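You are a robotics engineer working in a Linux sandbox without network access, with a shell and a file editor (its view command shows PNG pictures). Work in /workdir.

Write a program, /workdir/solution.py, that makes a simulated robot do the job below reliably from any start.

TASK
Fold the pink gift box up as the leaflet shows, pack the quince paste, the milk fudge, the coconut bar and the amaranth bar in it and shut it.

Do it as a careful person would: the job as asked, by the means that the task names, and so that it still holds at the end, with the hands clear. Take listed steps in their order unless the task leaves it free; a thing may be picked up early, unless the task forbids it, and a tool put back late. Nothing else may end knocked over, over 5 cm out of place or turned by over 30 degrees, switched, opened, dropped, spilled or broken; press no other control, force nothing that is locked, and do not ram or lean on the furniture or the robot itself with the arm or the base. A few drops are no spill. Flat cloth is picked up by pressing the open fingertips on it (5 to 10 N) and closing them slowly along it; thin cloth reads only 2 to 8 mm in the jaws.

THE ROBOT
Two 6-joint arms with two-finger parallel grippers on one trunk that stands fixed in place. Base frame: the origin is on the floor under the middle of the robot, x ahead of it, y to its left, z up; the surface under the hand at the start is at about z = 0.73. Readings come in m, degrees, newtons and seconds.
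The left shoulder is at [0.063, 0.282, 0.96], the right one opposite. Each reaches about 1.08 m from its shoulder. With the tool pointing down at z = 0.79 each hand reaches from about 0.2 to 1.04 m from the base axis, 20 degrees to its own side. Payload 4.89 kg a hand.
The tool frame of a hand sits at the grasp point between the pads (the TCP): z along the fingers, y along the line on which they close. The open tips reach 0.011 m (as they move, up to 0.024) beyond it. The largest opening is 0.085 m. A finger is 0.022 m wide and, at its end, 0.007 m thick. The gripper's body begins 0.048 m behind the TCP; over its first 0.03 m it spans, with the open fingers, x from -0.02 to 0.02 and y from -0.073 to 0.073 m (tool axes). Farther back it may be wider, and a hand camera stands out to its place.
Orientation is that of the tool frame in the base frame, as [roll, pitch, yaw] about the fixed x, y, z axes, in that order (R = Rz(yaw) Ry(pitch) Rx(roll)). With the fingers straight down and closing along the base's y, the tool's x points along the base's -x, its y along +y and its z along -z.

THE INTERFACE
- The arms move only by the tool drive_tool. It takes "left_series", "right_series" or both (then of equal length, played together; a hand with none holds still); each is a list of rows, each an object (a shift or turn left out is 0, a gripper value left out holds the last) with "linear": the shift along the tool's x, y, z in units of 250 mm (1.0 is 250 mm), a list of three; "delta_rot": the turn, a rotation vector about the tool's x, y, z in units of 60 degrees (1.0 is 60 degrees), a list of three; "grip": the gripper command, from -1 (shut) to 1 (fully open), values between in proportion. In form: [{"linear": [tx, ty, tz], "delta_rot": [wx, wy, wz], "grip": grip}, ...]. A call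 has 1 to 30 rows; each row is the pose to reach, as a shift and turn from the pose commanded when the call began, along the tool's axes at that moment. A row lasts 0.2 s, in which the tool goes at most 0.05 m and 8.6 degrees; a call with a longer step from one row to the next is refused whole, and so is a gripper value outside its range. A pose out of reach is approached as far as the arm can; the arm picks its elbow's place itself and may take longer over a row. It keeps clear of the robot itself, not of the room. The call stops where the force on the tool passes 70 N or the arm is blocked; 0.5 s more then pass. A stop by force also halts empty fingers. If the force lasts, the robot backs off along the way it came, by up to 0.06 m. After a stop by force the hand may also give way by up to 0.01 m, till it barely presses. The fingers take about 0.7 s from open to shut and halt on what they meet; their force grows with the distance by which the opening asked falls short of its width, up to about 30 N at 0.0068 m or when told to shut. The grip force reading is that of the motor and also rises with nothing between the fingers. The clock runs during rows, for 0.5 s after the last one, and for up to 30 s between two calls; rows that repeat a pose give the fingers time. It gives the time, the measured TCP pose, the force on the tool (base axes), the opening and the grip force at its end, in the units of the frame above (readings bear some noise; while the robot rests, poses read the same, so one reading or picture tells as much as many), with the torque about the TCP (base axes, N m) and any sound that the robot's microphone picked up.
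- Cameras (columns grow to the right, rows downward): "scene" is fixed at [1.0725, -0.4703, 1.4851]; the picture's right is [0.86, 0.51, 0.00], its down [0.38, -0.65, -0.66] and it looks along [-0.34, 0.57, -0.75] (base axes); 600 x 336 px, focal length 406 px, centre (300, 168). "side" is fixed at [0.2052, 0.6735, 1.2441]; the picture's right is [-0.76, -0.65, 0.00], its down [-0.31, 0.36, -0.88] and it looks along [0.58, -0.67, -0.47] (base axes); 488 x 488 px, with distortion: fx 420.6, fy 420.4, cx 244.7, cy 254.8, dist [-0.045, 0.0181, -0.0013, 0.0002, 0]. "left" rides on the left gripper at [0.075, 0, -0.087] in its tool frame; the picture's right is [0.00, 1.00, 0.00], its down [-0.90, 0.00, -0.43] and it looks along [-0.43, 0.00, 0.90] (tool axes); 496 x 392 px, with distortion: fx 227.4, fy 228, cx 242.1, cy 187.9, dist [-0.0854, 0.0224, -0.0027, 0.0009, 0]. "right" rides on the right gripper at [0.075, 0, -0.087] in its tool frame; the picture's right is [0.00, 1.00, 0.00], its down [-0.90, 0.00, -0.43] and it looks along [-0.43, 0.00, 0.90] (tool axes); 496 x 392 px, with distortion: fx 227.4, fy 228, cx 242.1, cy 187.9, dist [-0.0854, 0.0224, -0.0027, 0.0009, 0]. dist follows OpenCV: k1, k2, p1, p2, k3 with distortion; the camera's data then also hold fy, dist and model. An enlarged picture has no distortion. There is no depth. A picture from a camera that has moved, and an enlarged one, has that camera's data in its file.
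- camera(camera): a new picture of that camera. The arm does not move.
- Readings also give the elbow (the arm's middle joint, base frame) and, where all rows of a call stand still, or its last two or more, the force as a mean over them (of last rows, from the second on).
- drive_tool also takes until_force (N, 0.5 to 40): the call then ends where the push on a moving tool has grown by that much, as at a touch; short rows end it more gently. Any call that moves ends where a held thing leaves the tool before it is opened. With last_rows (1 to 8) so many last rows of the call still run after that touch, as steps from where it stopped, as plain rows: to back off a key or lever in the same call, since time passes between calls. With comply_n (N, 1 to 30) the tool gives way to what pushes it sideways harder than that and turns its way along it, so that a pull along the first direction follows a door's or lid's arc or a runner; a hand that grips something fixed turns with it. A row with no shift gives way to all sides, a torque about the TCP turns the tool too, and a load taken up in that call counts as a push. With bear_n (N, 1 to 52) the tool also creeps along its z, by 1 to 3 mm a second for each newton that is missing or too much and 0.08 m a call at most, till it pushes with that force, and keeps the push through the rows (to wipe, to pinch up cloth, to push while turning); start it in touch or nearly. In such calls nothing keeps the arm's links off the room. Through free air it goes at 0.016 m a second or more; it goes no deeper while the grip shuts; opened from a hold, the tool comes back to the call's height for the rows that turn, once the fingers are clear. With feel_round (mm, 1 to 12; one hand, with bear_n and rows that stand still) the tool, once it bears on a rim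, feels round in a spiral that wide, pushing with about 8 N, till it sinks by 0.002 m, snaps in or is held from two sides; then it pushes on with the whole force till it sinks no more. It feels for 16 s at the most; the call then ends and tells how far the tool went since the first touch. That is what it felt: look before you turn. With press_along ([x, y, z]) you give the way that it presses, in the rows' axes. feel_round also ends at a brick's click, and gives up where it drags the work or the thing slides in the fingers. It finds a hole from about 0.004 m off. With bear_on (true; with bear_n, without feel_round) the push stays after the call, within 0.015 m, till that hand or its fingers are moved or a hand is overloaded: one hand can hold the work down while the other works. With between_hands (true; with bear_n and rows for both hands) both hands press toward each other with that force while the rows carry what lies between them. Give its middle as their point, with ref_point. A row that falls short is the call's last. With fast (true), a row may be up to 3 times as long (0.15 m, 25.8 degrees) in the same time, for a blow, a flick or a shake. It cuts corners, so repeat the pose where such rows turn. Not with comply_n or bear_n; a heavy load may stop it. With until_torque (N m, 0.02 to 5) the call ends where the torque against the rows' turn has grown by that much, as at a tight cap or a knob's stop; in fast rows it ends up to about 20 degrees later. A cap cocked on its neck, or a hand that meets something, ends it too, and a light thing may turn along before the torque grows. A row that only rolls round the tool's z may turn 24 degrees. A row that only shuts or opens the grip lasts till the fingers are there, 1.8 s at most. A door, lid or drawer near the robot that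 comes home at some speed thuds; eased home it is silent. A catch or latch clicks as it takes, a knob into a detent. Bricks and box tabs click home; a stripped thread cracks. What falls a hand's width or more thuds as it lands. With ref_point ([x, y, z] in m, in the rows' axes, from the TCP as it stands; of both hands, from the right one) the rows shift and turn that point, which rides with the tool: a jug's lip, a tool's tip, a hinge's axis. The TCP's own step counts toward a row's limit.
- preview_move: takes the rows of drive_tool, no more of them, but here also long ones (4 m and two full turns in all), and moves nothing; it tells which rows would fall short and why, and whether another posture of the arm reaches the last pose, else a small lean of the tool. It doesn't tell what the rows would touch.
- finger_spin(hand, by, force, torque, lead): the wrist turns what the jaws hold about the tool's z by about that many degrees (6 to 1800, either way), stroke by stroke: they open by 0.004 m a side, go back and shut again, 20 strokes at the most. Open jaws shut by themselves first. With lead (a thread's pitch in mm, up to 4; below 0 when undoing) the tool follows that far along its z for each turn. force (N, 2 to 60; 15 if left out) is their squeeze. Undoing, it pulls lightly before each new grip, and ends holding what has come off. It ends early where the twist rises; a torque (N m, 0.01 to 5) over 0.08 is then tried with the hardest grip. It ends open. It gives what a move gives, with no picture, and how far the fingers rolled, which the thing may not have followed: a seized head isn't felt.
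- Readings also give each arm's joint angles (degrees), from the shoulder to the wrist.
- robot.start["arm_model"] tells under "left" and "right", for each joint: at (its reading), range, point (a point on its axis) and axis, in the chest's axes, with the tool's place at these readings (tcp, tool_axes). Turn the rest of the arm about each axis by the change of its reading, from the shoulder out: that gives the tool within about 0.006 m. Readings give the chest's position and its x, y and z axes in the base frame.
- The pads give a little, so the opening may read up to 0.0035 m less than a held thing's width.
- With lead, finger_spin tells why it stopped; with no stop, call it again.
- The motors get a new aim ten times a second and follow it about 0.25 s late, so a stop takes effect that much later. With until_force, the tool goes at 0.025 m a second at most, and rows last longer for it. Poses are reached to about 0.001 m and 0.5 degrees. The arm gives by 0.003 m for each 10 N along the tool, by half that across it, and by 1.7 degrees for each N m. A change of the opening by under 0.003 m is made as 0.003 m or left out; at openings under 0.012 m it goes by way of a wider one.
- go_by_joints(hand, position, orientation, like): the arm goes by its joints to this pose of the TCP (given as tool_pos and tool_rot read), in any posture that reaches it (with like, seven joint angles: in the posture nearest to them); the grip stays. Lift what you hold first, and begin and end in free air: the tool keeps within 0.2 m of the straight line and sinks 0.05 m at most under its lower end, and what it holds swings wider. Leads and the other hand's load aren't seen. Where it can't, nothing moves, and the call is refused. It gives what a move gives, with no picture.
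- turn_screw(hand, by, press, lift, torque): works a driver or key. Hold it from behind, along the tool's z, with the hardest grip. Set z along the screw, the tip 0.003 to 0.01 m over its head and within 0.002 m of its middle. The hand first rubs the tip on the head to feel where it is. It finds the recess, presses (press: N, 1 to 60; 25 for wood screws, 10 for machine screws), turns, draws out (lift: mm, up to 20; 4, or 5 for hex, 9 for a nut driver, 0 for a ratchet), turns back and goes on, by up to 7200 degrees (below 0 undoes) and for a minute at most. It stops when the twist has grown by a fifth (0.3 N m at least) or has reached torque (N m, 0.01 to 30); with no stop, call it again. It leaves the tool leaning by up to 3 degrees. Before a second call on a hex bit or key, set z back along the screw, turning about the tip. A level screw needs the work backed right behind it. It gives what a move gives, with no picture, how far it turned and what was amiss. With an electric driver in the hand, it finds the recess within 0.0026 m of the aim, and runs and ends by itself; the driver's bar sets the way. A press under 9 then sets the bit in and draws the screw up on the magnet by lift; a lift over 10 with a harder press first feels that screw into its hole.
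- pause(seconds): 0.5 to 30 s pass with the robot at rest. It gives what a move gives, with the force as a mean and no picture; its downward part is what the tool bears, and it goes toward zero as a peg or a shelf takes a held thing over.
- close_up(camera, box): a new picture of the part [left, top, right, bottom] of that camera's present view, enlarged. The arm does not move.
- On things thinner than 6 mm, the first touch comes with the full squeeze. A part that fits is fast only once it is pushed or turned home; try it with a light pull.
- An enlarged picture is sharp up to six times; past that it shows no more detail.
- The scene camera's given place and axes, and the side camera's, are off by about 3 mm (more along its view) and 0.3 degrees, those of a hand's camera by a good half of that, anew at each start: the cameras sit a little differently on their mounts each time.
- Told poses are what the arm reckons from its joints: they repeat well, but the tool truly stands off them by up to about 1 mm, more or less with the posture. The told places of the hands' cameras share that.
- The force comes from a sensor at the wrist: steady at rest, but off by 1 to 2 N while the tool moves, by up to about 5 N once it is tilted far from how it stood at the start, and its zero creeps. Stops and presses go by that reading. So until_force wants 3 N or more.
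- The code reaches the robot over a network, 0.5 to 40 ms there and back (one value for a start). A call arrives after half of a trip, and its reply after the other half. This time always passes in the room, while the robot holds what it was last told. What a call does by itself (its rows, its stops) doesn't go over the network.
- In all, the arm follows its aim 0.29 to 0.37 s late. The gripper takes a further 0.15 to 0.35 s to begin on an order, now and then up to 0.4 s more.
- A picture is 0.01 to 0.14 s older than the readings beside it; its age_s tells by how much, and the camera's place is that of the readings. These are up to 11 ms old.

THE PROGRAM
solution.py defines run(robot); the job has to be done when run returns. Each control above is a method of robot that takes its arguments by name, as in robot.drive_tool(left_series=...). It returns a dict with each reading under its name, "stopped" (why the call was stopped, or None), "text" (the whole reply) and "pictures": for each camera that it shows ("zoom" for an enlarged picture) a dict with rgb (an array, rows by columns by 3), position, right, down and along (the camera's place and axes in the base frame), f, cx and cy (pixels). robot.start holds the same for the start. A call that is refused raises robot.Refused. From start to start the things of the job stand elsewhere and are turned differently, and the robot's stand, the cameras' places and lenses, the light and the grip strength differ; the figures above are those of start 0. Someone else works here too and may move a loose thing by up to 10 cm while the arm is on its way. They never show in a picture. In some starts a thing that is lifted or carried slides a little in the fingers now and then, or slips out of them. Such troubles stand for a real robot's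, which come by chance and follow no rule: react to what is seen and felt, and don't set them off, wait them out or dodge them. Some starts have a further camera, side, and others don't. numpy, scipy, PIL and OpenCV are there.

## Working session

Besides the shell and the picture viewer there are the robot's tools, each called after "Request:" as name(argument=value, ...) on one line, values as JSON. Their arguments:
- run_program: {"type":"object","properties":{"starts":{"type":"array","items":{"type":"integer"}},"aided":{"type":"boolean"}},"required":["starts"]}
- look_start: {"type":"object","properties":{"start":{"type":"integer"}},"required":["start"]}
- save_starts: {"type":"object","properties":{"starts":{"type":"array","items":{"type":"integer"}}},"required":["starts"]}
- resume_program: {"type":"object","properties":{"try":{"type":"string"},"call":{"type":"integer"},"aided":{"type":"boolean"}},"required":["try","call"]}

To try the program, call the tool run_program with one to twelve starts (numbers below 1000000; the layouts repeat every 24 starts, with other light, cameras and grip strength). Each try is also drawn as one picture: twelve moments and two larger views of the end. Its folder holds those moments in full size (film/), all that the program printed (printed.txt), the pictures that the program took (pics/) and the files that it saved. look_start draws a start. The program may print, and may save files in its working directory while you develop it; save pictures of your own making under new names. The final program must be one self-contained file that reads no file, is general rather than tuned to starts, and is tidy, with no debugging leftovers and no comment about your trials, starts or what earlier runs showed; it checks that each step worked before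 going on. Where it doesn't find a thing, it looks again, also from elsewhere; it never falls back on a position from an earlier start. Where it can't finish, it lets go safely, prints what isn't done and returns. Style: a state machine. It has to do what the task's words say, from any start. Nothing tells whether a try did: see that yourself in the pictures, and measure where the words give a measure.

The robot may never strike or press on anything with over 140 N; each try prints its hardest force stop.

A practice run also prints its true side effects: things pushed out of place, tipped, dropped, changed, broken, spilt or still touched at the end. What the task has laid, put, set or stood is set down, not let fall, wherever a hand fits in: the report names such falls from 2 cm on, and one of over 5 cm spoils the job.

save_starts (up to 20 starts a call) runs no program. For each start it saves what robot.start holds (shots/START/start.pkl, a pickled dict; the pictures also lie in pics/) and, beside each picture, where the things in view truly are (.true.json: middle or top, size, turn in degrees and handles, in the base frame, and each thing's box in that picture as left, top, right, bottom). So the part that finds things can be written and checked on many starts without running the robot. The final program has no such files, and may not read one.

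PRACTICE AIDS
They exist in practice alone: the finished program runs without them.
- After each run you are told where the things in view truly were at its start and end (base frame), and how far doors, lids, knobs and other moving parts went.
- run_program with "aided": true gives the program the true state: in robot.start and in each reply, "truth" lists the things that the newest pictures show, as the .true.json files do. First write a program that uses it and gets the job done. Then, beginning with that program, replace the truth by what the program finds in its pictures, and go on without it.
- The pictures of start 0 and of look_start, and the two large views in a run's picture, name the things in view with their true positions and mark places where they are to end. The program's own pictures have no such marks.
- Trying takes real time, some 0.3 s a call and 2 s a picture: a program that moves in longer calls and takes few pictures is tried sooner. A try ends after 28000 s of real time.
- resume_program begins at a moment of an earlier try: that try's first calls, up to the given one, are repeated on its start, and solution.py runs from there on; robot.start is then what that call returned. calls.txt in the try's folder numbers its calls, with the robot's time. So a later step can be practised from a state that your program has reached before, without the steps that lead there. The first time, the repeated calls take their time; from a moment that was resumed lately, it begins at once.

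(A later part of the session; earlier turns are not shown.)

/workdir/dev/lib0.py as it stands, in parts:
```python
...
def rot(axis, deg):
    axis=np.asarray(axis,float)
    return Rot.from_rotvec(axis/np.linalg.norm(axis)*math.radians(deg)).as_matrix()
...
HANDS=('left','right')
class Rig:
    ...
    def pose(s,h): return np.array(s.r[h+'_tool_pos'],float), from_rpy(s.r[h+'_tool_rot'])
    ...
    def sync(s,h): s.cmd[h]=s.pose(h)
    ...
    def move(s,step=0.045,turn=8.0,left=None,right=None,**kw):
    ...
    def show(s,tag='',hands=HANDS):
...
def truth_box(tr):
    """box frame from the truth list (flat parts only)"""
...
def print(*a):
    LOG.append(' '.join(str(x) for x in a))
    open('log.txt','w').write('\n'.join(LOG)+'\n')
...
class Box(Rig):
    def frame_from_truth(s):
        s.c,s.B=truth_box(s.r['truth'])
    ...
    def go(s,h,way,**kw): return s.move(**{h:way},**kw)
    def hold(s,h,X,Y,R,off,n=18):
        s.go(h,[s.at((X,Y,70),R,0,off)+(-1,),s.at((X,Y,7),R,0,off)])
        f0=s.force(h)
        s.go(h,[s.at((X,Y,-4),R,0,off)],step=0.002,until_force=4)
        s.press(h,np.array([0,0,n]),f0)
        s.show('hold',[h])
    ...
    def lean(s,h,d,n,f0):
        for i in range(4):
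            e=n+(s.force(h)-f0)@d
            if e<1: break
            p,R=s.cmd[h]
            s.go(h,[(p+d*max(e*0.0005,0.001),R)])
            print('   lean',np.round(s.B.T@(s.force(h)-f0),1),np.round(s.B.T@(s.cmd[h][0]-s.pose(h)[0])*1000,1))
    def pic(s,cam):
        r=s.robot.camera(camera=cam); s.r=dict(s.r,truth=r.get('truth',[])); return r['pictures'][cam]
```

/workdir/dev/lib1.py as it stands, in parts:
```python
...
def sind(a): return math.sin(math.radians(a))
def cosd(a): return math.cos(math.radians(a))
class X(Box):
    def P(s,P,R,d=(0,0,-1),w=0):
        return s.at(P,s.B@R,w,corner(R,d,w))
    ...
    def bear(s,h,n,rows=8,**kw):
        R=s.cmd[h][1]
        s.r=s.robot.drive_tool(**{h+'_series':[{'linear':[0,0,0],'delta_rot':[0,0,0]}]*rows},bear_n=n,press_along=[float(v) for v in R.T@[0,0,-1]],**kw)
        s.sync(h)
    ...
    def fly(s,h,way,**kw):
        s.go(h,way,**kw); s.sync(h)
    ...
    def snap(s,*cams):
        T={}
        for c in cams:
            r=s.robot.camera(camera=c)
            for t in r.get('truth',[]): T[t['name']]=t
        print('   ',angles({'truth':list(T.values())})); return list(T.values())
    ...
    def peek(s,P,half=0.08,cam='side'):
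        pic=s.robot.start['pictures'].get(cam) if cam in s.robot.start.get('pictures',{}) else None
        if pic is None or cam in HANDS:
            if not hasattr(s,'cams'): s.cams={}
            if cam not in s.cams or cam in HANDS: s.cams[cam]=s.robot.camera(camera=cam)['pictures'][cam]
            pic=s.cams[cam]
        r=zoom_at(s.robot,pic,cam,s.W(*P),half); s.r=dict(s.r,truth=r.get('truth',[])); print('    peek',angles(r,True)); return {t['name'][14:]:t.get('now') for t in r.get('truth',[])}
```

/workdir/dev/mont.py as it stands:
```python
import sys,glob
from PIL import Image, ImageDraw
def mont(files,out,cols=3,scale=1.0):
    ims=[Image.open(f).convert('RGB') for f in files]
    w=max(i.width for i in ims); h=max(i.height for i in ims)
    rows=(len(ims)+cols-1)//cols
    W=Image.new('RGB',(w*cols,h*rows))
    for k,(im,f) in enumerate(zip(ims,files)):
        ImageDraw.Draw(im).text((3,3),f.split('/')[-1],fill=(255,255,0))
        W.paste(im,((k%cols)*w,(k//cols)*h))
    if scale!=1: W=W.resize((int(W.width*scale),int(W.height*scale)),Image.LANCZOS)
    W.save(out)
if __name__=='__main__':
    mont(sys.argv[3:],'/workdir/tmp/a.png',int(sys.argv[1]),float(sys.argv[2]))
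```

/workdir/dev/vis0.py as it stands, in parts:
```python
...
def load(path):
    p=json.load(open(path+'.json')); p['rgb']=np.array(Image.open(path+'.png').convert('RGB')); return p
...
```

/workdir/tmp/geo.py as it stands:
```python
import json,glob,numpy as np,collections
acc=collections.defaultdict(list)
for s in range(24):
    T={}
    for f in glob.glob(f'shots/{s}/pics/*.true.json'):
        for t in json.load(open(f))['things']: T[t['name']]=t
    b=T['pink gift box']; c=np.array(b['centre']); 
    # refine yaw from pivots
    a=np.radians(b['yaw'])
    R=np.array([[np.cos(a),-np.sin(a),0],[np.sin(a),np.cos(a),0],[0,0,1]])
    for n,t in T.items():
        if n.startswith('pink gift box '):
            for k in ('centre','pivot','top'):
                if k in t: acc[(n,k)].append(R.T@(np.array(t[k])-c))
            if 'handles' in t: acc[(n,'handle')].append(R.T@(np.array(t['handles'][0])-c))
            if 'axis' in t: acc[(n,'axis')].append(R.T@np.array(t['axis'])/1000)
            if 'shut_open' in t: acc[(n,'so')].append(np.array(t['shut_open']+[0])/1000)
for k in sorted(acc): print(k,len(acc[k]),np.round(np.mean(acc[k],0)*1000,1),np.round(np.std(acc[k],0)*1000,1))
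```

```bash
cd /workdir; cat dev/geo.py; cat dev/e7.py; cat dev/e8.py; cat dev/last.sh
```

```text
"""offline geometry: blank, gripper, arms, clearance, drawing"""
import numpy as np, math, cv2, pickle
from scipy.spatial.transform import Rotation as Rot
from scipy.spatial import cKDTree
np.set_printoptions(suppress=True,linewidth=200,precision=1)
def rot(axis,deg):
    axis=np.asarray(axis,float); return Rot.from_rotvec(axis/np.linalg.norm(axis)*math.radians(deg)).as_matrix()
def unit(v): v=np.asarray(v,float); return v/np.linalg.norm(v)
def frame(z,x):
    z=unit(z); x=np.asarray(x,float); x=unit(x-z*(x@z)); return np.column_stack([x,np.cross(z,x),z])
def rect(x0,x1,y0,y1): return [(x0,y0),(x1,y0),(x1,y1),(x0,y1)]
def arc(cx,cy,r,a0,a1,n=5): return [(cx+r*math.cos(math.radians(a)),cy+r*math.sin(math.radians(a))) for a in np.linspace(a0,a1,n)]
PAN={'base':(None,None,None,rect(-85.85,85.85,-53.4,53.4)),
 'front':('base',(0,-53.4),(0,-1),[(-83.4,-53.4),(-83.4,-105.7)]+arc(0,-105.7,11,180,0,7)+[(83.4,-105.7),(83.4,-53.4)]),
 'back':('base',(0,53.4),(0,1),rect(-83.4,83.4,53.4,105.8)),
 'lid':('back',(0,105.8),(0,1),rect(-77.8,77.8,105.8,210.3)),
 'flap':('lid',(0,210.3),(0,1),[(73.6,210.3)]+arc(49.6,232.7,24,0,90)+arc(-49.6,232.7,24,90,180)+[(-73.6,210.3)])}
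for s,n in((1,'R'),(-1,'L')):
    m=lambda pts,t=1:[(s*x,t*y) for x,y in pts]
    ear=[(83.4,55.5),(129,56),(132.7,59.7),(132.7,88),(108,102),(83.4,104)]
    PAN['fear'+n]=('front',(s*83.4,0),(s,0),m(ear,-1)); PAN['bear'+n]=('back',(s*83.4,0),(s,0),m(ear))
    PAN['outer'+n]=('base',(s*85.85,0),(s,0),m(rect(85.85,137.8,-54.3,54.3)))
    PAN['top'+n]=('outer'+n,(s*137.8,0),(s,0),m(rect(137.8,142.65,-51.5,51.5)))
    half=[(142.65,51.3),(192.8,48.2),(192.8,37.5),(194.6,37.5),(194.6,18.5),(192.8,18.5)]
    PAN['inner'+n]=('top'+n,(s*142.65,0),(s,0),m(half)+m(half[::-1],-1))
    PAN['wing'+n]=('lid',(s*77.8,0),(s,0),m([(77.8,107.8),(85,108.8),(92,112.7),(99.5,119),(107,128.5),(114,140),(121.5,152),(121.5,189.5),(77.8,205.5)]))
def frames(ang):
    F={}
    for n,(par,pv,out,poly) in PAN.items():
        if par is None: F[n]=(np.eye(3),np.array([0,0,0.8])); continue
        R,t=F[par]; Q=rot(np.cross((*out,0),(0,0,1)),ang.get(n,0)); p=np.array((*pv,0.))
        F[n]=(R@Q,t+R@(p-Q@p))
    return F
def polys(ang):
    F=frames(ang); return {n:np.array([(*p,0) for p in PAN[n][3]])@F[n][0].T+F[n][1] for n in PAN}
_S={}
def samples(n):
    if n not in _S:
        P=np.array(PAN[n][3],np.float32); lo=P.min(0);hi=P.max(0)
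        g=[(x,y,0) for x in np.arange(lo[0],hi[0],3) for y in np.arange(lo[1],hi[1],3) if cv2.pointPolygonTest(P,(float(x),float(y)),False)>0]
        for a,b in zip(P,np.roll(P,-1,0)):
            k=int(np.linalg.norm(b-a)/1.5)+1; g+=[(*(a+(b-a)*i/k),0) for i in range(k)]
        _S[n]=np.array(g,float)
    return _S[n]
def reach(w): return 24.3-(58-math.sqrt(58**2-(w/2-5)**2))
def gboxes(w=0):
    """boxes in the tool frame, origin at the tip"""
    r=reach(w); h=w/2; B=[]
    for s in(1,-1):
        yy=lambda a,b:sorted((s*a,s*b))
        B.append(('pad',(-11,11),yy(h,h+6.5),(-37.5,0)))
        B.append(('sup',(-7.5,7.5),yy(h+5,h+13),(-40,-6.5)))
        k=w/85
        steps=[(-38,-44,h+2,h+26),(-44,-52,h*0.8+3,h*0.93+33),(-52,-62,h*0.6+3,h*0.75+42),(-62,-72,h*0.4+3,h*0.55+51),(-72,-82,0,h*0.35+60)]
        for z1,z0,y0,y1 in steps: B.append(('link',(-14,14) if z1>-45 else (-19.5,19.5),yy(y0,min(75,y1)),(z0,z1)))
    B.append(('knuck',(-19.5,19.5),(-63-8*k,63+8*k),(-r-75,-82)))
    B.append(('palm',(-30,30),(-50,50),(-r-100,-r-75)))
    B.append(('body',(-37.5,37.5),(-37.5,37.5),(-r-190,-r-100)))
    B.append(('box',(-55,-32),(-15,15),(-r-122,-r-85)))
    B.append(('cam',(60,100),(-20,20),(-r-120,-r-78)))
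    B.append(('brk',(30,70),(-15,15),(-r-125,-r-105)))
    B.append(('wrist',(-50,50),(-50,50),(-r-300,-r-190)))
    return [(n,np.array([x[0],y[0],z[0]]),np.array([x[1],y[1],z[1]])) for n,x,y,z in B]
def sdist(P,lo,hi):
    q=np.maximum(lo-P,P-hi); return np.linalg.norm(np.maximum(q,0),axis=1)+np.minimum(q.max(1),0)
def gpts(w):
    out=[]
    for n,lo,hi in gboxes(w):
        ax=[np.linspace(lo[i],hi[i],max(2,int((hi[i]-lo[i])/7)+1)) for i in range(3)]
        G=np.stack(np.meshgrid(*ax),-1).reshape(-1,3); out.append((n,G[((G==lo)|(G==hi)).any(1)]))
    return out
def clear(tip,R,w,ang,lim=8):
    """list of (distance, gripper part, panel) under lim; box frame mm"""
    F=frames(ang); o=[]
    for n in PAN:
        P=(samples(n)@F[n][0].T+F[n][1]-tip)@R
        d={}
        for g,lo,hi in gboxes(w): d[g]=min(d.get(g,1e9),sdist(P,lo,hi).min()-0.8)
        o+=[(round(v,1),g,n) for g,v in d.items() if v<lim]
    d={}
    for g,P in gpts(w): d[g]=min(d.get(g,1e9),(P@R.T+tip)[:,2].min())
    o+=[(round(v,1),g,'table') for g,v in d.items() if v<lim]
    return [(float(a),b,c) for a,b,c in sorted(o)]
def between(A,B):
    best=(1e9,)
    for g,P in gpts(A[2]):
        Q=(P@A[1].T+A[0]-B[0])@B[1]
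        for g2,lo,hi in gboxes(B[2]): best=min(best,(round(float(sdist(Q,lo,hi).min()),1),g,g2))
    return best
def draw(ang,tools,views=((0,-1,0.05),(1,0,0.05),(0.001,-0.001,1),(0.6,-1,0.7)),scale=1.1,size=(480,400),centre=(0,0,110)):
    faces=[(p,(200,170,240) if n!='base' else (170,140,210)) for n,p in polys(ang).items()]
    for tip,R,w in tools:
        for n,lo,hi in gboxes(w):
            C=np.array([[(lo,hi)[i][0],(lo,hi)[j][1],(lo,hi)[k][2]] for i in(0,1) for j in(0,1) for k in(0,1)])@R.T+tip
            for f in((0,1,3,2),(4,5,7,6),(0,1,5,4),(2,3,7,6),(0,2,6,4),(1,3,7,5)): faces.append((C[list(f)],(90,200,90) if n=='cam' else(140,140,140)))
    ims=[]
    for v in views:
        v=unit(v); r=unit(np.cross((0,0,1),v)); u=np.cross(v,r); im=np.full((size[1],size[0],3),255,np.uint8)
        for P,c in sorted(faces,key=lambda f:f[0].mean(0)@v):
            q=np.int32(np.c_[(P-centre)@r*scale+size[0]/2,-(P-centre)@u*scale+size[1]/2]*8)
            o=im.copy(); cv2.fillPoly(o,[q],c,cv2.LINE_AA,3); im=cv2.addWeighted(o,.6,im,.4,0); cv2.polylines(im,[q],True,(0,0,0),1,cv2.LINE_AA,3)
        ims.append(im)
    return np.hstack(ims)
class Arm:
    def __init__(s,start,h):
        m=start['arm_model'][h]; k=[0,1,3,4,5,6]; C=np.array(start['chest axes']).T; c=np.array(start['chest position'])
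        s.at=np.array(m['at'])[k]; s.rng=np.array(m['range'])[k]; s.pt=np.array(m['point'])[k]@C.T+c; s.ax=np.array(m['axis'])[k]@C.T
        s.tcp=C@m['tcp']+c; s.R=C@np.array(m['tool_axes']).T
    def fk(s,q):
        R=np.eye(3);t=np.zeros(3);P=[];A=[]
        for p,a,d in zip(s.pt,s.ax,q-s.at):
            P.append(R@p+t);A.append(R@a); Q=rot(a,d); t=t+R@(p-Q@p); R=R@Q
        return R@s.tcp+t,R@s.R,np.array(P),np.array(A)
    def ik(s,p,R,q=None):
        q=s.at.copy() if q is None else q.copy()
        for i in range(80):
            p0,R0,P,A=s.fk(q); e=np.r_[p-p0,0.3*Rot.from_matrix(R@R0.T).as_rotvec()]
            if np.linalg.norm(e)<2e-4: return q
            J=np.r_[np.cross(A,p0-P).T,0.3*A.T]; d=np.degrees(J.T@np.linalg.solve(J@J.T+2e-4*np.eye(6),e))
            q=np.clip(q+d*min(1,15/np.abs(d).max()),s.rng[:,0],s.rng[:,1])
        return None
t=lambda d:math.tan(math.radians(d))
def lean(tilt,az,cam):
    """tool whose body leans by tilt toward azimuth az (deg, box frame), camera toward azimuth cam"""
    a=math.radians(az); c=math.radians(cam)
    Q=rot((-math.sin(a),math.cos(a),0),tilt)
    return Q@frame((0,0,-1),(math.cos(c),math.sin(c),0))
def lowest(R,w=0):
    C=np.array([(x,y,0) for x in(-11,11) for y in(-6.5-w/2,6.5+w/2)])@R.T
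    k=C[:,2]<C[:,2].min()+0.05; return C[k].mean(0)
def cloud(angs,skip=('base',),step=2):
    return np.vstack([(samples(n)@F[n][0].T+F[n][1])[::step] for F in map(frames,angs) for n in PAN if n not in skip and np.abs(F[n][0]-np.eye(3)).max()>1e-6])
def gap(tip,R,w,C,skip=()):
    P=(C-tip)@R; return min(sdist(P,lo,hi).min() for g,lo,hi in gboxes(w) if g not in skip)-0.8
def floor(tip,R,w,skip=('pad','sup')):
    return min((tip[2]+np.minimum(R[2]*lo,R[2]*hi).sum()) for g,lo,hi in gboxes(w) if g not in skip)-1.6
def far(R,d,w=0):
    C=np.array([(x,y,0) for x in(-11,11) for y in(-6.5-w/2,6.5+w/2)])@R.T; s=C@unit(d); return C[s>s.max()-0.3].mean(0)
START=pickle.load(open('/workdir/shots/7/start.pkl','rb')); ARM={h:Arm(START,h) for h in('left','right')}
def joints(h,tip,R,site=(0.65,-0.068,-104),w=0):
    B=rot((0,0,1),site[2]); p=np.array([site[0],site[1],0.73])+B@(tip-R[:,2]*reach(w))/1000
    return ARM[h].ik(p,B@R)
def run(robot):
    g=X(robot); g.c=np.array([0.65052,-0.06819,0.73]); g.B=rot((0,0,1),-103.65)
    R=lean(0,0,-90); H=lean(20,180,-90)
    g.fly('right',[g.P((150,200,150),R)])
    g.hold('left',10,-24,H,30)
    L=203.3
    t,out,d=g.edge('right',R,(0,1),(35,0),53.4,L,4)
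    def arc(a,r,dz=0): return g.P(t-out*L+out*r*cosd(a)+(0,0,r*sind(a)+dz),R,d)
    g.go('right',[arc(0,L-1.0,-1.5),arc(0,L-1.7,-1.5)]+[arc(a,L-e) for a,e in ((3,1.6),(7,1.9),(12,2.3),(16,2.7),(20,3.2),(25,4.0),(28,4.8))],step=0.012); g.show('27',['right'])
    g.go('right',[arc(a,L-e) for a,e in ((22,3),(16,2),(12,1),(9,0),(6,-3),(1,-4))],step=0.012); g.show('down',['right'])
    g.sync('right')
    g.go('right',[arc(0,L+2,1),arc(0,L-1,1)]+[arc(a,L-e,-m) for a,e,m in ((8,1.6,8),(14,2,8),(20,2.4,8),(26,2.8,8),(32,3.2,8),(40,4,9),(50,5,10),(60,7,11),(70,8,12),(80,9,13),(90,10,14),(100,10,14))],step=0.02); g.show('100')
    g.fly('right',[arc(a,L-e,-14) for a,e in((90,8),(80,4),(70,-10),(60,-30))],step=0.03)
    A=g.peek((0,60,100),0.12); b,l=A['back wall'],A['lid']
    R=lean(52,52,-90)
    def at(b,al,off=0):
        n=np.array([0,-sind(al),cosd(al)]); P=np.array([62,53.4+52.4*cosd(b)+10*cosd(al),0.8+52.4*sind(b)+10*sind(al)])-n*(0.8+off)
        return g.P(P,R,n)
    p,_=at(b,b+l,12)
    g.fly('right',[(p-g.B@R[:,2]*0.09+[0,0,0.03],g.B@R),(p,g.B@R)]); g.show('behind')
    g.peek((0,60,100),0.15)
    def lid(x): return min(x+l+5,100) if x<100 else 100-(x-100)*0.7
    last=b
    for top in (100,110,118,124):
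        g.go('right',[at(x,lid(x)) for x in np.linspace(last,top,8)]); g.show(f'at{top}')
        if top==118: g.peek((0,30,100),0.15); g.pic('right'); g.pic('left')
        last=top-50
        g.go('right',[at(x,90,off=5) for x in np.linspace(top,last,6)]); g.show('  rest',[])
    g.peek((0,60,100),0.15)
def run(robot):
    g=X(robot); g.c=np.array([0.65052,-0.06819,0.73]); g.B=rot((0,0,1),-103.65)
    R=lean(0,0,-90)
    L=203.3
    t,out,d=g.edge('right',R,(0,1),(20,0),53.4,L,4)
    def arc(a,r,dz=0): return g.P(t-out*L+out*r*cosd(a)+(0,0,r*sind(a)+dz),R,d)
    def state():
        A={x['name'][14:]:x.get('now') for x in g.r['truth']}
        b,l,f=[A.get(k) for k in('back wall','lid','tuck flap')]
        if None in (b,l,f): return str((b,l,f))
        h=0.8+52.4*sind(b)+104.5*sind(b+l)+46.4*sind(b+l+f)
        return f"b{b} l{l} f{f} m={h-g.pt('right',R,d)[2]:.1f} N={(g.B.T@g.force('right'))[1]:.1f}"
    for pre,itf,step in ((0,1.2,.012),(3,1.2,.012),(3,1.2,.03),(3,2.2,.012),(3,2.2,.03),(6,1.2,.012),(6,2.2,.03),(0,2.2,.03),(3,0.7,.02),(1.5,1.5,.02),(6,0.7,.02),(3,3,.03)):
        g.fly('right',[arc(0,L+3,3)])
        g.go('right',[arc(0,L+1,0),arc(0,L-itf,0),arc(0,L-itf,-pre),arc(0,L-itf,-pre),arc(0.5,L-itf)]+[arc(a,L-itf-e) for a,e in (((3,0),(7,.2),(12,.6),(16,1)) if step<.02 else ((5,.1),(11,.5),(16,1)))],step=step)
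        o=[state()]
        for i in range(2):
            g.r=robot.pause(seconds=1.5); o.append(state())
        g.go('right',[arc(a,L-itf-e) for a,e in ((10,.4),(5,0),(0,0))]+[arc(0,L+3,0)],step=.03)
        print(pre,itf,step,o,state())
#!/bin/bash
# usage: last.sh [cols] [scale]
d=$(ls -d /workdir/runs/* | sort | tail -1)
echo $d; date
cut -c1-${W:-260} $d/log.txt; tail -n 20 $d/printed.txt
f=$(ls $d/pics/*.png | grep -v /000_)
[ -n "$f" ] && python3 /workdir/dev/mont.py ${1:-4} ${2:-1} $f
exit 0
```

```bash
cd /workdir; ls runs/007_start17/pics runs/003_start7/pics start0/pics shots/7 shots/7/pics; cat runs/019_start7/printed.txt | tail -20; cat runs/013_start7/calls.txt | head -20
```

```text
runs/003_start7/pics:
000_left.json
000_left.png
000_right.json
000_right.png
000_scene.json
000_scene.png
000_side.json
000_side.png
002_right.json
002_right.png
003_zoom.json
003_zoom.png
004_zoom.json
004_zoom.png
005_zoom.json
005_zoom.png
006_zoom.json
006_zoom.png
007_zoom.json
007_zoom.png

runs/007_start17/pics:
000_left.json
000_left.png
000_right.json
000_right.png
000_scene.json
000_scene.png
000_side.json
000_side.png
003_zoom.json
003_zoom.png
006_zoom.json
006_zoom.png
008_zoom.json
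008_zoom.png
010_zoom.json
010_zoom.png
011_zoom.json
011_zoom.png
014_zoom.json
014_zoom.png
015_zoom.json
015_zoom.png
017_zoom.json
017_zoom.png
018_zoom.json
018_zoom.png
019_zoom.json
019_zoom.png
020_zoom.json
020_zoom.png

shots/7:
pics
start.pkl

shots/7/pics:
000_left.json
000_left.png
000_left.true.json
000_right.json
000_right.png
000_right.true.json
000_scene.json
000_scene.png
000_scene.true.json
000_side.json
000_side.png
000_side.true.json

start0/pics:
000_left.json
000_left.png
000_right.json
000_right.png
000_scene.json
000_scene.png
000_side.json
000_side.png
1 2.8 s drive_tool
2 5.1 s drive_tool
3 7.4 s drive_tool
4 11.1 s drive_tool
5 12.6 s drive_tool
6 12.6 s camera
7 12.6 s camera
8 12.7 s camera
9 14.4 s drive_tool
10 16.5 s drive_tool
11 17.4 s drive_tool
12 19.7 s drive_tool
13 21.8 s drive_tool
14 23.8 s drive_tool
15 25.7 s drive_tool
16 26.6 s drive_tool
17 27.7 s drive_tool
18 29.0 s drive_tool
19 30.3 s drive_tool
20 32.0 s drive_tool
```

View /workdir/start0/pics/000_scene.png

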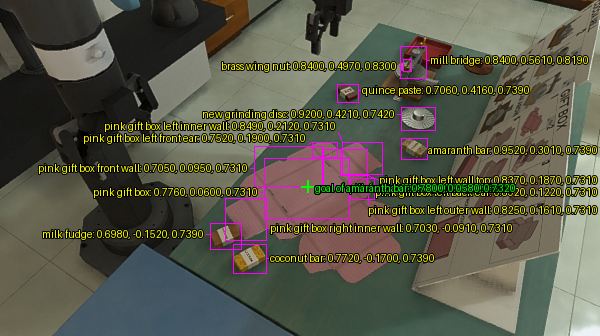

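```bash
cd /workdir; python3 dev/mont.py 3 1 runs/003_start7/pics/00[2-7]*.png; python3 -c "
from PIL import Image; print(Image.open('tmp/a.png').size)"; cat shots/7/pics/000_left.true.json | head -c 2500
```

```text
(1800, 784)
{"time_s": 0.0, "things": [{"name": "pink gift box", "centre": [0.775, -0.052, 0.731], "size": [0.171, 0.107, 0.002], "yaw": -98.0, "tilt": 0, "foot_top_z": [0.73, 0.732], "box": [45, 192, 136, 246]}, {"name": "quince paste", "centre": [0.608, 0.176, 0.739], "size": [0.058, 0.034, 0.017], "yaw": 96.0, "tilt": 0, "foot_top_z": [0.73, 0.747], "box": [176, 123, 217, 150]}, {"name": "pink gift box inside", "top": [0.779, -0.052, 0.732], "size": [0.132, 0.081], "yaw": -98.0}, {"name": "milk fudge", "centre": [0.85, -0.25, 0.739], "size": [0.058, 0.034, 0.017], "yaw": -138.0, "tilt": 0, "foot_top_z": [0.73, 0.747], "box": [-2, 237, 34, 264]}, {"name": "coconut bar", "centre": [0.983, -0.207, 0.739], "size": [0.058, 0.034, 0.017], "yaw": 64.0, "tilt": 0, "foot_top_z": [0.73, 0.747], "box": [45, 282, 70, 292]}, {"name": "amaranth bar", "centre": [0.685, 0.267, 0.739], "size": [0.058, 0.034, 0.017], "yaw": 85.0, "tilt": 0, "foot_top_z": [0.73, 0.747], "box": [237, 170, 272, 193]}, {"name": "brass wing nut", "centre": [0.79, 0.397, 0.83], "size": [0.042, 0.018, 0.023], "yaw": -90.0, "tilt": 0, "foot_top_z": [0.819, 0.842], "box": [323, 263, 330, 272]}, {"name": "pink gift box right front ear", "centre": [0.683, -0.146, 0.731], "handles": [[0.684, -0.164, 0.731]], "moves": "turns", "axis": [-0.99, 0.15, 0.0], "pivot": [0.684, -0.123, 0.731], "now": -0.0, "shut_open": [90.0, 0.0], "box": [16, 166, 46, 191]}, {"name": "pink gift box right inner wall", "centre": [0.751, -0.218, 0.731], "handles": [[0.748, -0.236, 0.731]], "moves": "turns", "axis": [-0.99, 0.15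, 0.0], "pivot": [0.754, -0.193, 0.731], "now": 0.0, "shut_open": [90.0, 0.0], "box": [-8, 186, 31, 232]}, {"name": "pink gift box right wall top", "centre": [0.755, -0.191, 0.731], "moves": "turns", "axis": [-0.99, 0.15, 0.0], "pivot": [0.755, -0.188, 0.731], "now": 0.0, "shut_open": [90.0, 0.0], "box": [17, 189, 33, 232]}, {"name": "pink gift box right outer wall", "centre": [0.759, -0.163, 0.731], "moves": "turns", "axis": [-0.99, 0.15, 0.0], "pivot": [0.763, -0.137, 0.731], "now": -0.0, "shut_open": [90.0, 0.0], "box": [19, 187, 57, 237]}, {"name": "mill bridge", "centre": [0.79, 0.461, 0.819], "size": [0.15, 0.024, 0.046], "yaw": -90.0, "tilt": 0, "foot_top_z": [0.796, 0.842], "box": [323, 244, 415, 271]}, {"name": "pink gift box left front ear", "centre": [0.714, 0.065, 0.731], "handles": [[0.721, 0.083, 0.731]], "moves": "turns", "axis": [0.99, -0.15, 0.0], "pivot": [0.708, 0.042, 0.731], "now": -0.0, "shut_
```

View /workdir/tmp/a.png

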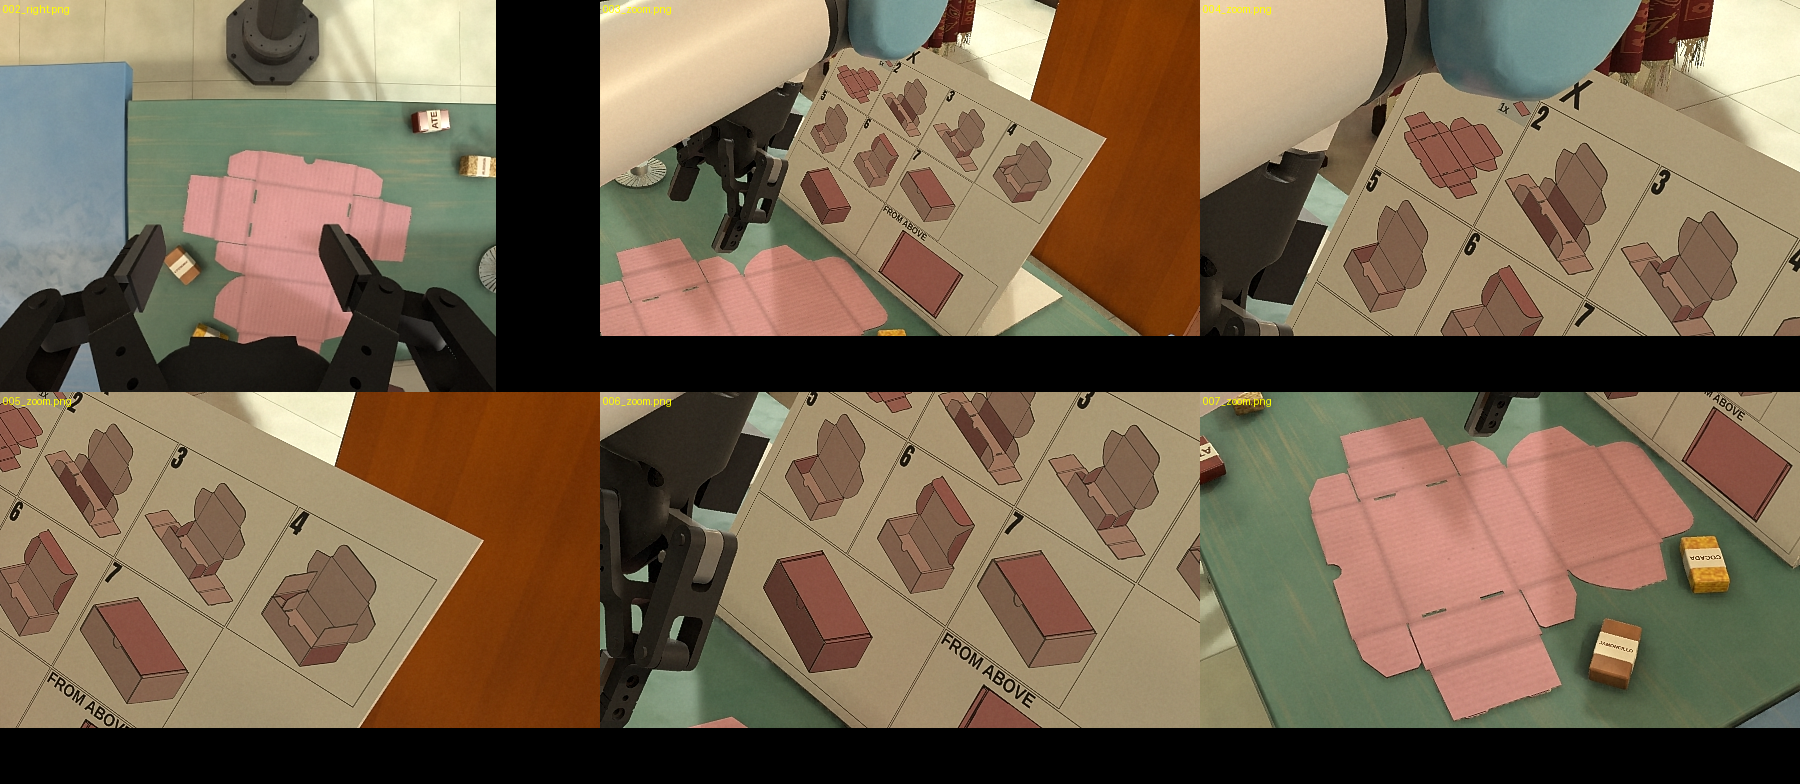

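```bash
cd /workdir; cat dev/e5.py; cat dev/vis0.py; cat tmp/d3.py; python3 - <<'E'
import json,glob,pickle,numpy as np
for s in range(24):
    T={}
    for f in glob.glob(f'shots/{s}/pics/*.true.json'):
        for t in json.load(open(f))['things']: T[t['name']]=t
    d=T.get('new grinding disc'); b=T.get('pink gift box')
    o=f"{s:2d} "
    if d: xe,ye=d['centre'][0]-.3,d['centre'][1]-.66; o+=f"xe {xe:.3f} ye {ye:.3f}"
    else: xe=ye=0; o+='xe ?     ye ?     '
    if b: o+=f" box {1000*(b['centre'][0]-xe):.0f},{1000*(b['centre'][1]-ye):.0f},{b['yaw']:.0f}"
    for n in('quince paste','milk fudge','coconut bar','amaranth bar'):
        if n in T: o+=f" | {n[0]} {1000*(T[n]['centre'][0]-xe):.0f},{1000*(T[n]['centre'][1]-ye):.0f}"
    print(o, 'side' if glob.glob(f'shots/{s}/pics/*side.png') else '')
E
```

```text
def run(robot):
    g=X(robot); g.frame_from_truth()
    RL=lean(8,180,-90); RR=lean(8,0,-90)
    a=(-112,15); b=(112,15)
    g.move(left=[g.P((*a,90),RL)+(-1,),g.P((*a,6),RL)],right=[g.P((*b,90),RR)+(-1,),g.P((*b,6),RR)])
    g.bear('left',12); g.show('l'); g.bear('right',12); g.show('r')
    c0,B0=g.c,g.B; c1=np.array([0.645,-0.07,0.73]); yaw0=math.degrees(math.atan2(B0[1,0],B0[0,0])); dy=-105-yaw0
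    still=[{'linear':[0,0,0],'delta_rot':[0,0,0]}]
    way={}
    for h in HANDS:
        p,R=g.cmd[h]
        way[h]=[(c0+(c1-c0)*k+rot((0,0,1),dy*k)@(p-c0),rot((0,0,1),dy*k)@R) for k in np.linspace(0,1,16)[1:]]
    g.move(**way,bear_n=12); g.show('dragged'); print(g.r['text'][-600:])
    g.move(**{h:[(g.pose(h)[0]+[0,0,0.15],g.pose(h)[1])] for h in HANDS if g.sync(h) is None}); 
    [g.sync(h) for h in HANDS]
    T=g.snap('left','right','side'); g.c,g.B=truth_box(T); print(g.c,math.degrees(math.atan2(g.B[1,0],g.B[0,0])))
    # back wall
    R=lean(0,0,-90); H=lean(35,-110,-110)
    g.go('right',[g.P((150,200,150),R)])
    g.hold('left',0,-15,H)
    L=203.3
    t,out,d=g.edge('right',R,(0,1),(30,0),53.4,L,4)
    def arc(a,r): return g.P(t-out*L+out*r*cosd(a)+(0,0,r*sind(a)),R,d)
    g.go('right',[arc(0,L-1.5)]); g.show('pre')
    for a,e in((3,1.6),(7,1.9),(12,2.4),(20,3.2),(30,4)):
        g.go('right',[arc(a,L-e)],step=0.006); g.show(f'a{a}')
    g.allangles()
    for a0,a1,e0,e1 in((30,60,4,12),(60,90,12,15)):
        g.go('right',[arc(a,L-e) for a,e in zip(np.linspace(a0,a1,8),np.linspace(e0,e1,8))]); g.show(f'a{a1}'); g.allangles()
import numpy as np, cv2, json, pickle, glob
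from PIL import Image
def project(pic,P):
    d=np.asarray(P,float)-np.asarray(pic['position'])
    z=d@np.asarray(pic['along']); zz=np.where(z>1e-3,z,np.nan)
    x=d@np.asarray(pic['right'])/zz; y=d@np.asarray(pic['down'])/zz
    if pic.get('dist') is not None:
        k1,k2,p1,p2,k3=pic['dist']; r2=x*x+y*y; q=1+r2*(k1+r2*(k2+r2*k3))
        x,y=x*q+2*p1*x*y+p2*(r2+2*x*x),y*q+p1*(r2+2*y*y)+2*p2*x*y
    return np.stack([pic['cx']+pic['f']*x,pic['cy']+pic.get('fy',pic['f'])*y],-1)
def sample(pic,P,off=0.0):
    uv=np.nan_to_num(project(pic,P),nan=-10).astype(np.float32)-off
    return cv2.remap(pic['rgb'],uv[...,0],uv[...,1],cv2.INTER_LINEAR)
def load(path):
    p=json.load(open(path+'.json')); p['rgb']=np.array(Image.open(path+'.png').convert('RGB')); return p
def truth(s):
    T={}
    for f in glob.glob(f'/workdir/shots/{s}/pics/*.true.json'):
        for t in json.load(open(f))['things']: T[t['name']]=t
    return T
import sys; sys.path.insert(0,'/workdir/dev')
from geo import *
import itertools
res=[]
states=[(28,30),(36,40),(60,35),(120,-34)]
Cs=[cloud([{'back':b,'lid':l}],step=3) for b,l in states]
for X,tilt,az,cam in itertools.product((30,50,65),(30,40,50,60),(0,20,40,60,90),range(-180,180,30)):
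    R=lean(tilt,az,cam); gs=[]
    for (b,l),C in zip(states,Cs):
        F=frames({'back':b,'lid':l})['lid']; n=F[0][:,2]
        P=F[0]@np.array([X,116,-0.8])+F[1]; tip=P-far(R,n)
        gs.append(round(min(gap(tip,R,0,C,('pad','sup')),floor(tip,R,0),gap(tip,R,0,C)*10+9),1))
        if b==36: t0=tip
    if min(gs[1:])>3:
        q=joints('right',t0,R)
        if q is not None: res.append((min(gs[1:]),gs,X,tilt,az,cam,q))
res.sort(key=lambda r:-r[1][0]-r[0])
for r in res[:30]: print([float(x) for x in r[1]],*r[2:])
 0 xe 0.620 ye -0.239 box 156,299,-116 | q 86,655 | m 78,87 | c 152,69 | a 332,540 side
 1 xe ?     ye ?      box 737,99,-124 | q 712,440 | m 975,-126 | c 758,-179 | a 991,227 side
 2 xe ?     ye ?      box 726,99,-85 | q 640,437 | m 842,-101 | c 682,-167 | a 825,292 side
 3 xe ?     ye ?      box 699,-19,-123 | q 630,257 | m 847,-208 | c 697,-297 | a 713,277 side
 4 xe ?     ye ?      box 788,139,-97 | q 665,399 | m 954,-118 | c 779,-192 | a 951,309 side
 5 xe ?     ye ?      box 775,-19,-19 | q 715,254 | m 873,-306 | c 775,-295 | a 665,177 side
 6 xe ?     ye ?      box 755,4,-50 | q 638,294 | m 842,-253 | c 652,-302 | a 723,294 side
 7 xe ?     ye ?      box 775,-52,-98 | q 608,176 | m 850,-250 | c 983,-207 | a 685,267 side
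 8 xe 0.620 ye -0.389 box 151,356,-111 | q 77,597 | m 276,143 | c 130,87 | a 384,561 side
 9 xe 0.520 ye -0.339 box 306,328,96 | q 104,653 | m 282,72 | c 106,64 | a 159,520 side
10 xe ?     ye ?      box 688,-105,-84 | q 919,88 | m 740,-383 | c 881,-323 | a 748,147 side
11 xe ?     ye ?      box 686,89,-93 | q 704,414 | m 861,-141 | c 670,-191 | a 921,273 side
12 xe ?     ye ?      box 721,50,-53 | q 822,201 | m 802,-273 | c 641,-238 | a 659,338 side
13 xe 0.570 ye -0.339 box 156,307,-68 | q 134,553 | m 173,49 | c 75,81 | a 135,657 side
14 xe 0.620 ye -0.239 box 110,310,-81 | q 92,590 | m 315,152 | c 221,77 | a 316,495 side
15 xe ?     ye ?      box 798,-119,-105 | q 783,160 | m 823,-366 | c 961,-307 | a 955,30 side
16 xe ?     ye ?      box 741,153,-109 | q 693,345 | m 895,-101 | c 794,-161 | a 949,277 side
17 xe 0.570 ye -0.289 box 113,359,-73 | q 49,509 | m 110,76 | c 310,120 | a 192,605 side
18 xe ?     ye ?      box 732,-67,-70 | q 734,242 | m 777,-282 | c 928,-288 | a 947,146 side
19 xe ?     ye ?      box 692,-88,-115 | q 678,199 | m 902,-272 | c 821,-287 | a 818,149 side
20 xe ?     ye ?      box 687,-26,-67 | q 690,252 | m 715,-289 | c 803,-253 | a 840,209 side
21 xe ?     ye ?      box 851,-148,77 | q 708,133 | m 670,-357 | c 903,-346 | a 659,273 side
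22 xe ?     ye ?      box 771,-97,-99 | q 939,91 | m 936,-335 | c 845,-317 | a 752,155 side
23 xe ?     ye ?      box 790,-79,-50 | q 711,154 | m 933,-307 | c 852,-345 | a 910,106 side
```

```bash
cd /workdir; cat > dev/e9.py <<'E'
def run(robot):
    g=X(robot); g.frame_from_truth()
    RL=lean(8,180,-90); RR=lean(8,0,-90)
    a=(-112,20); b=(112,20)
    g.move(left=[g.P((*a,90),RL)+(-1,),g.P((*a,6),RL)],right=[g.P((*b,90),RR)+(-1,),g.P((*b,6),RR)])
    g.bear('left',12); g.bear('right',12)
    c0,B0=g.c,g.B; c1=np.array([0.585,-0.08,0.73]); yaw0=math.degrees(math.atan2(B0[1,0],B0[0,0])); dy=-90-yaw0
    way={}
    for h in HANDS:
        p,R=g.cmd[h]
        way[h]=[(c0+(c1-c0)*k+rot((0,0,1),dy*k)@(p-c0),rot((0,0,1),dy*k)@R) for k in np.linspace(0,1,16)[1:]]
    g.move(**way,bear_n=12); g.show('dragged')
    g.move(**{h:[(g.pose(h)[0]+[0,0,0.15],g.pose(h)[1])] for h in HANDS if g.sync(h) is None}); 
    [g.sync(h) for h in HANDS]
    T=g.snap('left','right','side'); g.c,g.B=truth_box(T); print(g.c,math.degrees(math.atan2(g.B[1,0],g.B[0,0])))
    R=lean(35,-70,-70); H=lean(20,180,-90)
    def at(th,r=40,X=35):
        n=np.array([0,sind(th),cosd(th)])
        return g.P(np.array([X,-53.4-r*cosd(th),0.8+r*sind(th)])-0.8*n,R,(0,1,0.3))
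    g.fly('right',[g.P((100,-150,100),R),g.P((35,-125,-25),R,(0,1,.3))])
    g.hold('left',-35,20,H,25)
    g.peek((0,-50,20),0.1)
    g.go('right',[at(t) for t in (-35,-20,0,15,30,45,60,75,90)],step=0.02); g.show('90')
    last=90
    for top in (100,110,120,126):
        g.go('right',[at(t) for t in np.linspace(last,top,5)],step=0.02); g.show(f'at{top}',['right'])
        last=top-45
        g.go('right',[at(t) for t in np.linspace(top,last,5)],step=0.02); g.show('  rest',[])
    g.show('end'); g.pic('right'); g.pic('left'); g.peek((0,-50,20),0.15)
E
cat dev/lib0.py dev/lib1.py dev/e9.py > solution.py
```

```text
(no output)
```

Request:
run_program(starts=[7], aided=true)

```text
start 7: the program ran to its end; ended at 37 s after 25 calls; force stops 0; side effects: sweets box is still touched; sweets box front is still touched; picture: runs/020_start7/film.png
truly, at the start (base frame, m): pink gift box middle [0.775, -0.052, 0.731], turned -98.0 degrees; quince paste middle [0.608, 0.176, 0.739], turned 96.0 degrees; pink gift box inside top [0.779, -0.052, 0.732], turned -98.0 degrees; milk fudge middle [0.85, -0.25, 0.739], turned -138.0 degrees; coconut bar middle [0.983, -0.207, 0.739], turned 64.0 degrees; amaranth bar middle [0.685, 0.267, 0.739], turned 85.0 degrees; brass wing nut middle [0.79, 0.397, 0.83], turned -90.0 degrees; pink gift box right front ear middle [0.683, -0.146, 0.731], turned to -0.0 degrees (shut 90.0, open 0.0); pink gift box right inner wall middle [0.751, -0.218, 0.731], turned to 0.0 degrees (shut 90.0, open 0.0); pink gift box right wall top middle [0.755, -0.191, 0.731], turned to 0.0 degrees (shut 90.0, open 0.0); pink gift box right outer wall middle [0.759, -0.163, 0.731], turned to -0.0 degrees (shut 90.0, open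 0.0); mill bridge middle [0.79, 0.461, 0.819], turned -90.0 degrees; pink gift box left front ear middle [0.714, 0.065, 0.731], turned to -0.0 degrees (shut 90.0, open 0.0); pink gift box front wall middle [0.697, -0.04, 0.731], turned to 0.0 degrees (shut 90.0, open 0.0); pink gift box left inner wall middle [0.8, 0.114, 0.731], turned to 0.0 degrees (shut 90.0, open 0.0); pink gift box left wall top middle [0.796, 0.087, 0.731], turned to 0.0 degrees (shut 90.0, open 0.0)
truly, at the end (base frame, m): pink gift box middle [0.592, -0.079, 0.731], turned -90.0 degrees; quince paste middle [0.608, 0.176, 0.739], turned 96.0 degrees; pink gift box inside top [0.596, -0.079, 0.732], turned -90.0 degrees; milk fudge middle [0.85, -0.25, 0.739], turned -138.0 degrees; coconut bar middle [0.983, -0.207, 0.739], turned 64.0 degrees; amaranth bar middle [0.685, 0.267, 0.739], turned 85.0 degrees; pink gift box front wall middle [0.534, -0.079, 0.756], turned to 79.9 degrees (shut 90.0, open 0.0); pink gift box back wall middle [0.671, -0.079, 0.731], turned to 0.0 degrees (shut 90.0, open 0.0); pink gift box right front ear middle [0.534, -0.186, 0.755], turned to 0.0 degrees (shut 90.0, open 0.0); pink gift box left outer wall middle [0.591, 0.033, 0.731], turned to 0.0 degrees (shut 90.0, open 0.0); pink gift box left back ear middle [0.669, 0.028, 0.731], turned to 0.0 degrees (shut 90.0, open 0.0); pink gift box left front ear middle [0.534, 0.027, 0.755], turned to 0.0 degrees (shut 90.0, open 0.0); pink gift box left wall top middle [0.591, 0.061, 0.731], turned to 0.1 degrees (shut 90.0, open 0.0); pink gift box right outer wall middle [0.592, -0.191, 0.731], turned to 0.0 degrees (shut 90.0, open 0.0); pink gift box left inner wall middle [0.591, 0.089, 0.731], turned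 to -0.0 degrees (shut 90.0, open 0.0); pink gift box right wall top middle [0.592, -0.219, 0.731], turned to 0.1 degrees (shut 90.0, open 0.0)
truly, parts that move: pink gift box right front ear turns from 90 (shut) to 0 (open) degrees: -0 at the start, -0 to -0 on the way, 0 at the end; pink gift box right inner wall turns from 90 (shut) to 0 (open) degrees: 0 at the start, 0 to 0 on the way, -0 at the end; pink gift box right wall top turns from 90 (shut) to 0 (open) degrees: 0 at the start, 0 to 0.1 on the way, 0.1 at the end; pink gift box right outer wall turns from 90 (shut) to 0 (open) degrees: -0 at the start, -0 to -0 on the way, 0 at the end; pink gift box left front ear turns from 90 (shut) to 0 (open) degrees: -0 at the start, -0 to -0 on the way, 0 at the end; pink gift box front wall turns from 90 (shut) to 0 (open) degrees: 0 at the start, 0 to 123.8 on the way, 79.9 at the end; pink gift box left inner wall turns from 90 (shut) to 0 (open) degrees: 0 at the start, 0 to 0 on the way, -0 at the end; pink gift box left wall top turns from 90 (shut) to 0 (open) degrees: 0 at the start, 0 to 0.1 on the way, 0.1 at the end
```

```bash
cd /workdir; dev/last.sh 4 0.8
```

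```text
/workdir/runs/020_start7
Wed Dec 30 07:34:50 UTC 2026
[11.1] dragged | l t=[ -52.9 -177.2    2.1] e=[-1.1  2.1  0.2] F=[-3.4  3.1  9.6] | r t=[ 156.9 -145.8    1.8] e=[-0.5  3.6  0.3] F=[-0.9  5.3 12.1] box 593,-79,-90
    box 591,-79,-90
[ 0.591      -0.07890476  0.73      ] -90.02676828106215
[20.1] hold | l t=[-28.7  20.3   2.1] e=[0. 0. 0.] F=[-2.8 -6.7 25. ] box 591,-79,-90
    peek box 591,-79,-90 bw=-0 fw=0 low=0 lbe=0 rfe=0 lwt=0.1 lfe=0 liw=-0 l=0 row=0
[23.0] 90 | l t=[-28.7  20.7   2.1] e=[-0.   0.4  0. ] F=[-2.7 -5.7 24.8] | r t=[ 32.3 -64.8  34. ] e=[ 0.3  0.3 -0.4] F=[-0.2 -1.3 -1.8] box 591,-79,-90 fw=88.3
[24.7] at100 | r t=[ 32.2 -58.4  34. ] e=[ 0.2 -0.4  0. ] F=[ 0.8 -1.7  0. ] box 591,-79,-90 fw=97.5
[26.4]   rest box 591,-79,-90 fw=55.2
[28.1] at110 | r t=[ 32.1 -51.6  32.3] e=[ 0.1 -0.2  0. ] F=[-1.2 -2.4 -0.2] box 591,-79,-90 fw=107.9
[29.9]   rest box 591,-79,-90 fw=64.4
[31.6] at120 | r t=[ 32.2 -45.1  29.5] e=[ 0.2 -0.2  0. ] F=[ 1.1 -1.4 -0.1] box 592,-79,-90 fw=117.7
[33.3]   rest box 592,-79,-90 fw=74
[35.0] at126 | r t=[ 32.3 -41.4  27.7] e=[ 0.3 -0.1  0.4] F=[-1.1 -1.   0.6] box 592,-79,-90 fw=123.8
[36.7]   rest box 592,-79,-90 fw=80
[36.7] end | l t=[-28.8  20.9   2.1] e=[-0.1  0.6  0. ] F=[-2.6 -4.9 24.4] | r t=[ 32.3 -70.8  33.8] e=[ 0.3  0.4 -0. ] F=[-0.1 -0.1 -0.7] box 592,-79,-90 fw=80
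    peek box 592,-79,-90 fw=79.9 bw=0 rfe=0 low=0 lbe=0 lfe=0 lwt=0.1 row=0 liw=-0 rwt=0.1
```

```bash
cd /workdir; cat > dev/e10.py <<'E'
def run(robot):
    g=X(robot); g.c=np.array([0.5915,-0.0789,0.73]); g.B=rot((0,0,1),-90)
    R=lean(35,-70,-70)
    def at(th,r=40,X=35):
        n=np.array([0,sind(th),cosd(th)])
        return g.P(np.array([X,-53.4-r*cosd(th),0.8+r*sind(th)])-0.8*n,R,(0,1,0.3))
    def go(a,b,tag=''): g.go('right',[at(t) for t in np.linspace(a,b,7)],step=0.03); g.show(f'{tag}{b}',['right'])
    def wait(t): g.r=robot.pause(seconds=t); g.show(f'  wait {t}',['right'])
    g.peek((0,-50,20),0.1)
    go(81,20); wait(2); go(20,126); wait(1); wait(6); go(126,20); wait(1)
    go(20,140); wait(1); go(140,30); go(30,155); wait(1); go(155,40); wait(3)
    g.pic('right')
E
cat dev/lib0.py dev/lib1.py dev/e10.py > solution.py; tail -3 runs/020_start7/calls.txt
```

```text
23 36.7 s camera
24 36.7 s camera
25 36.8 s close_up
```

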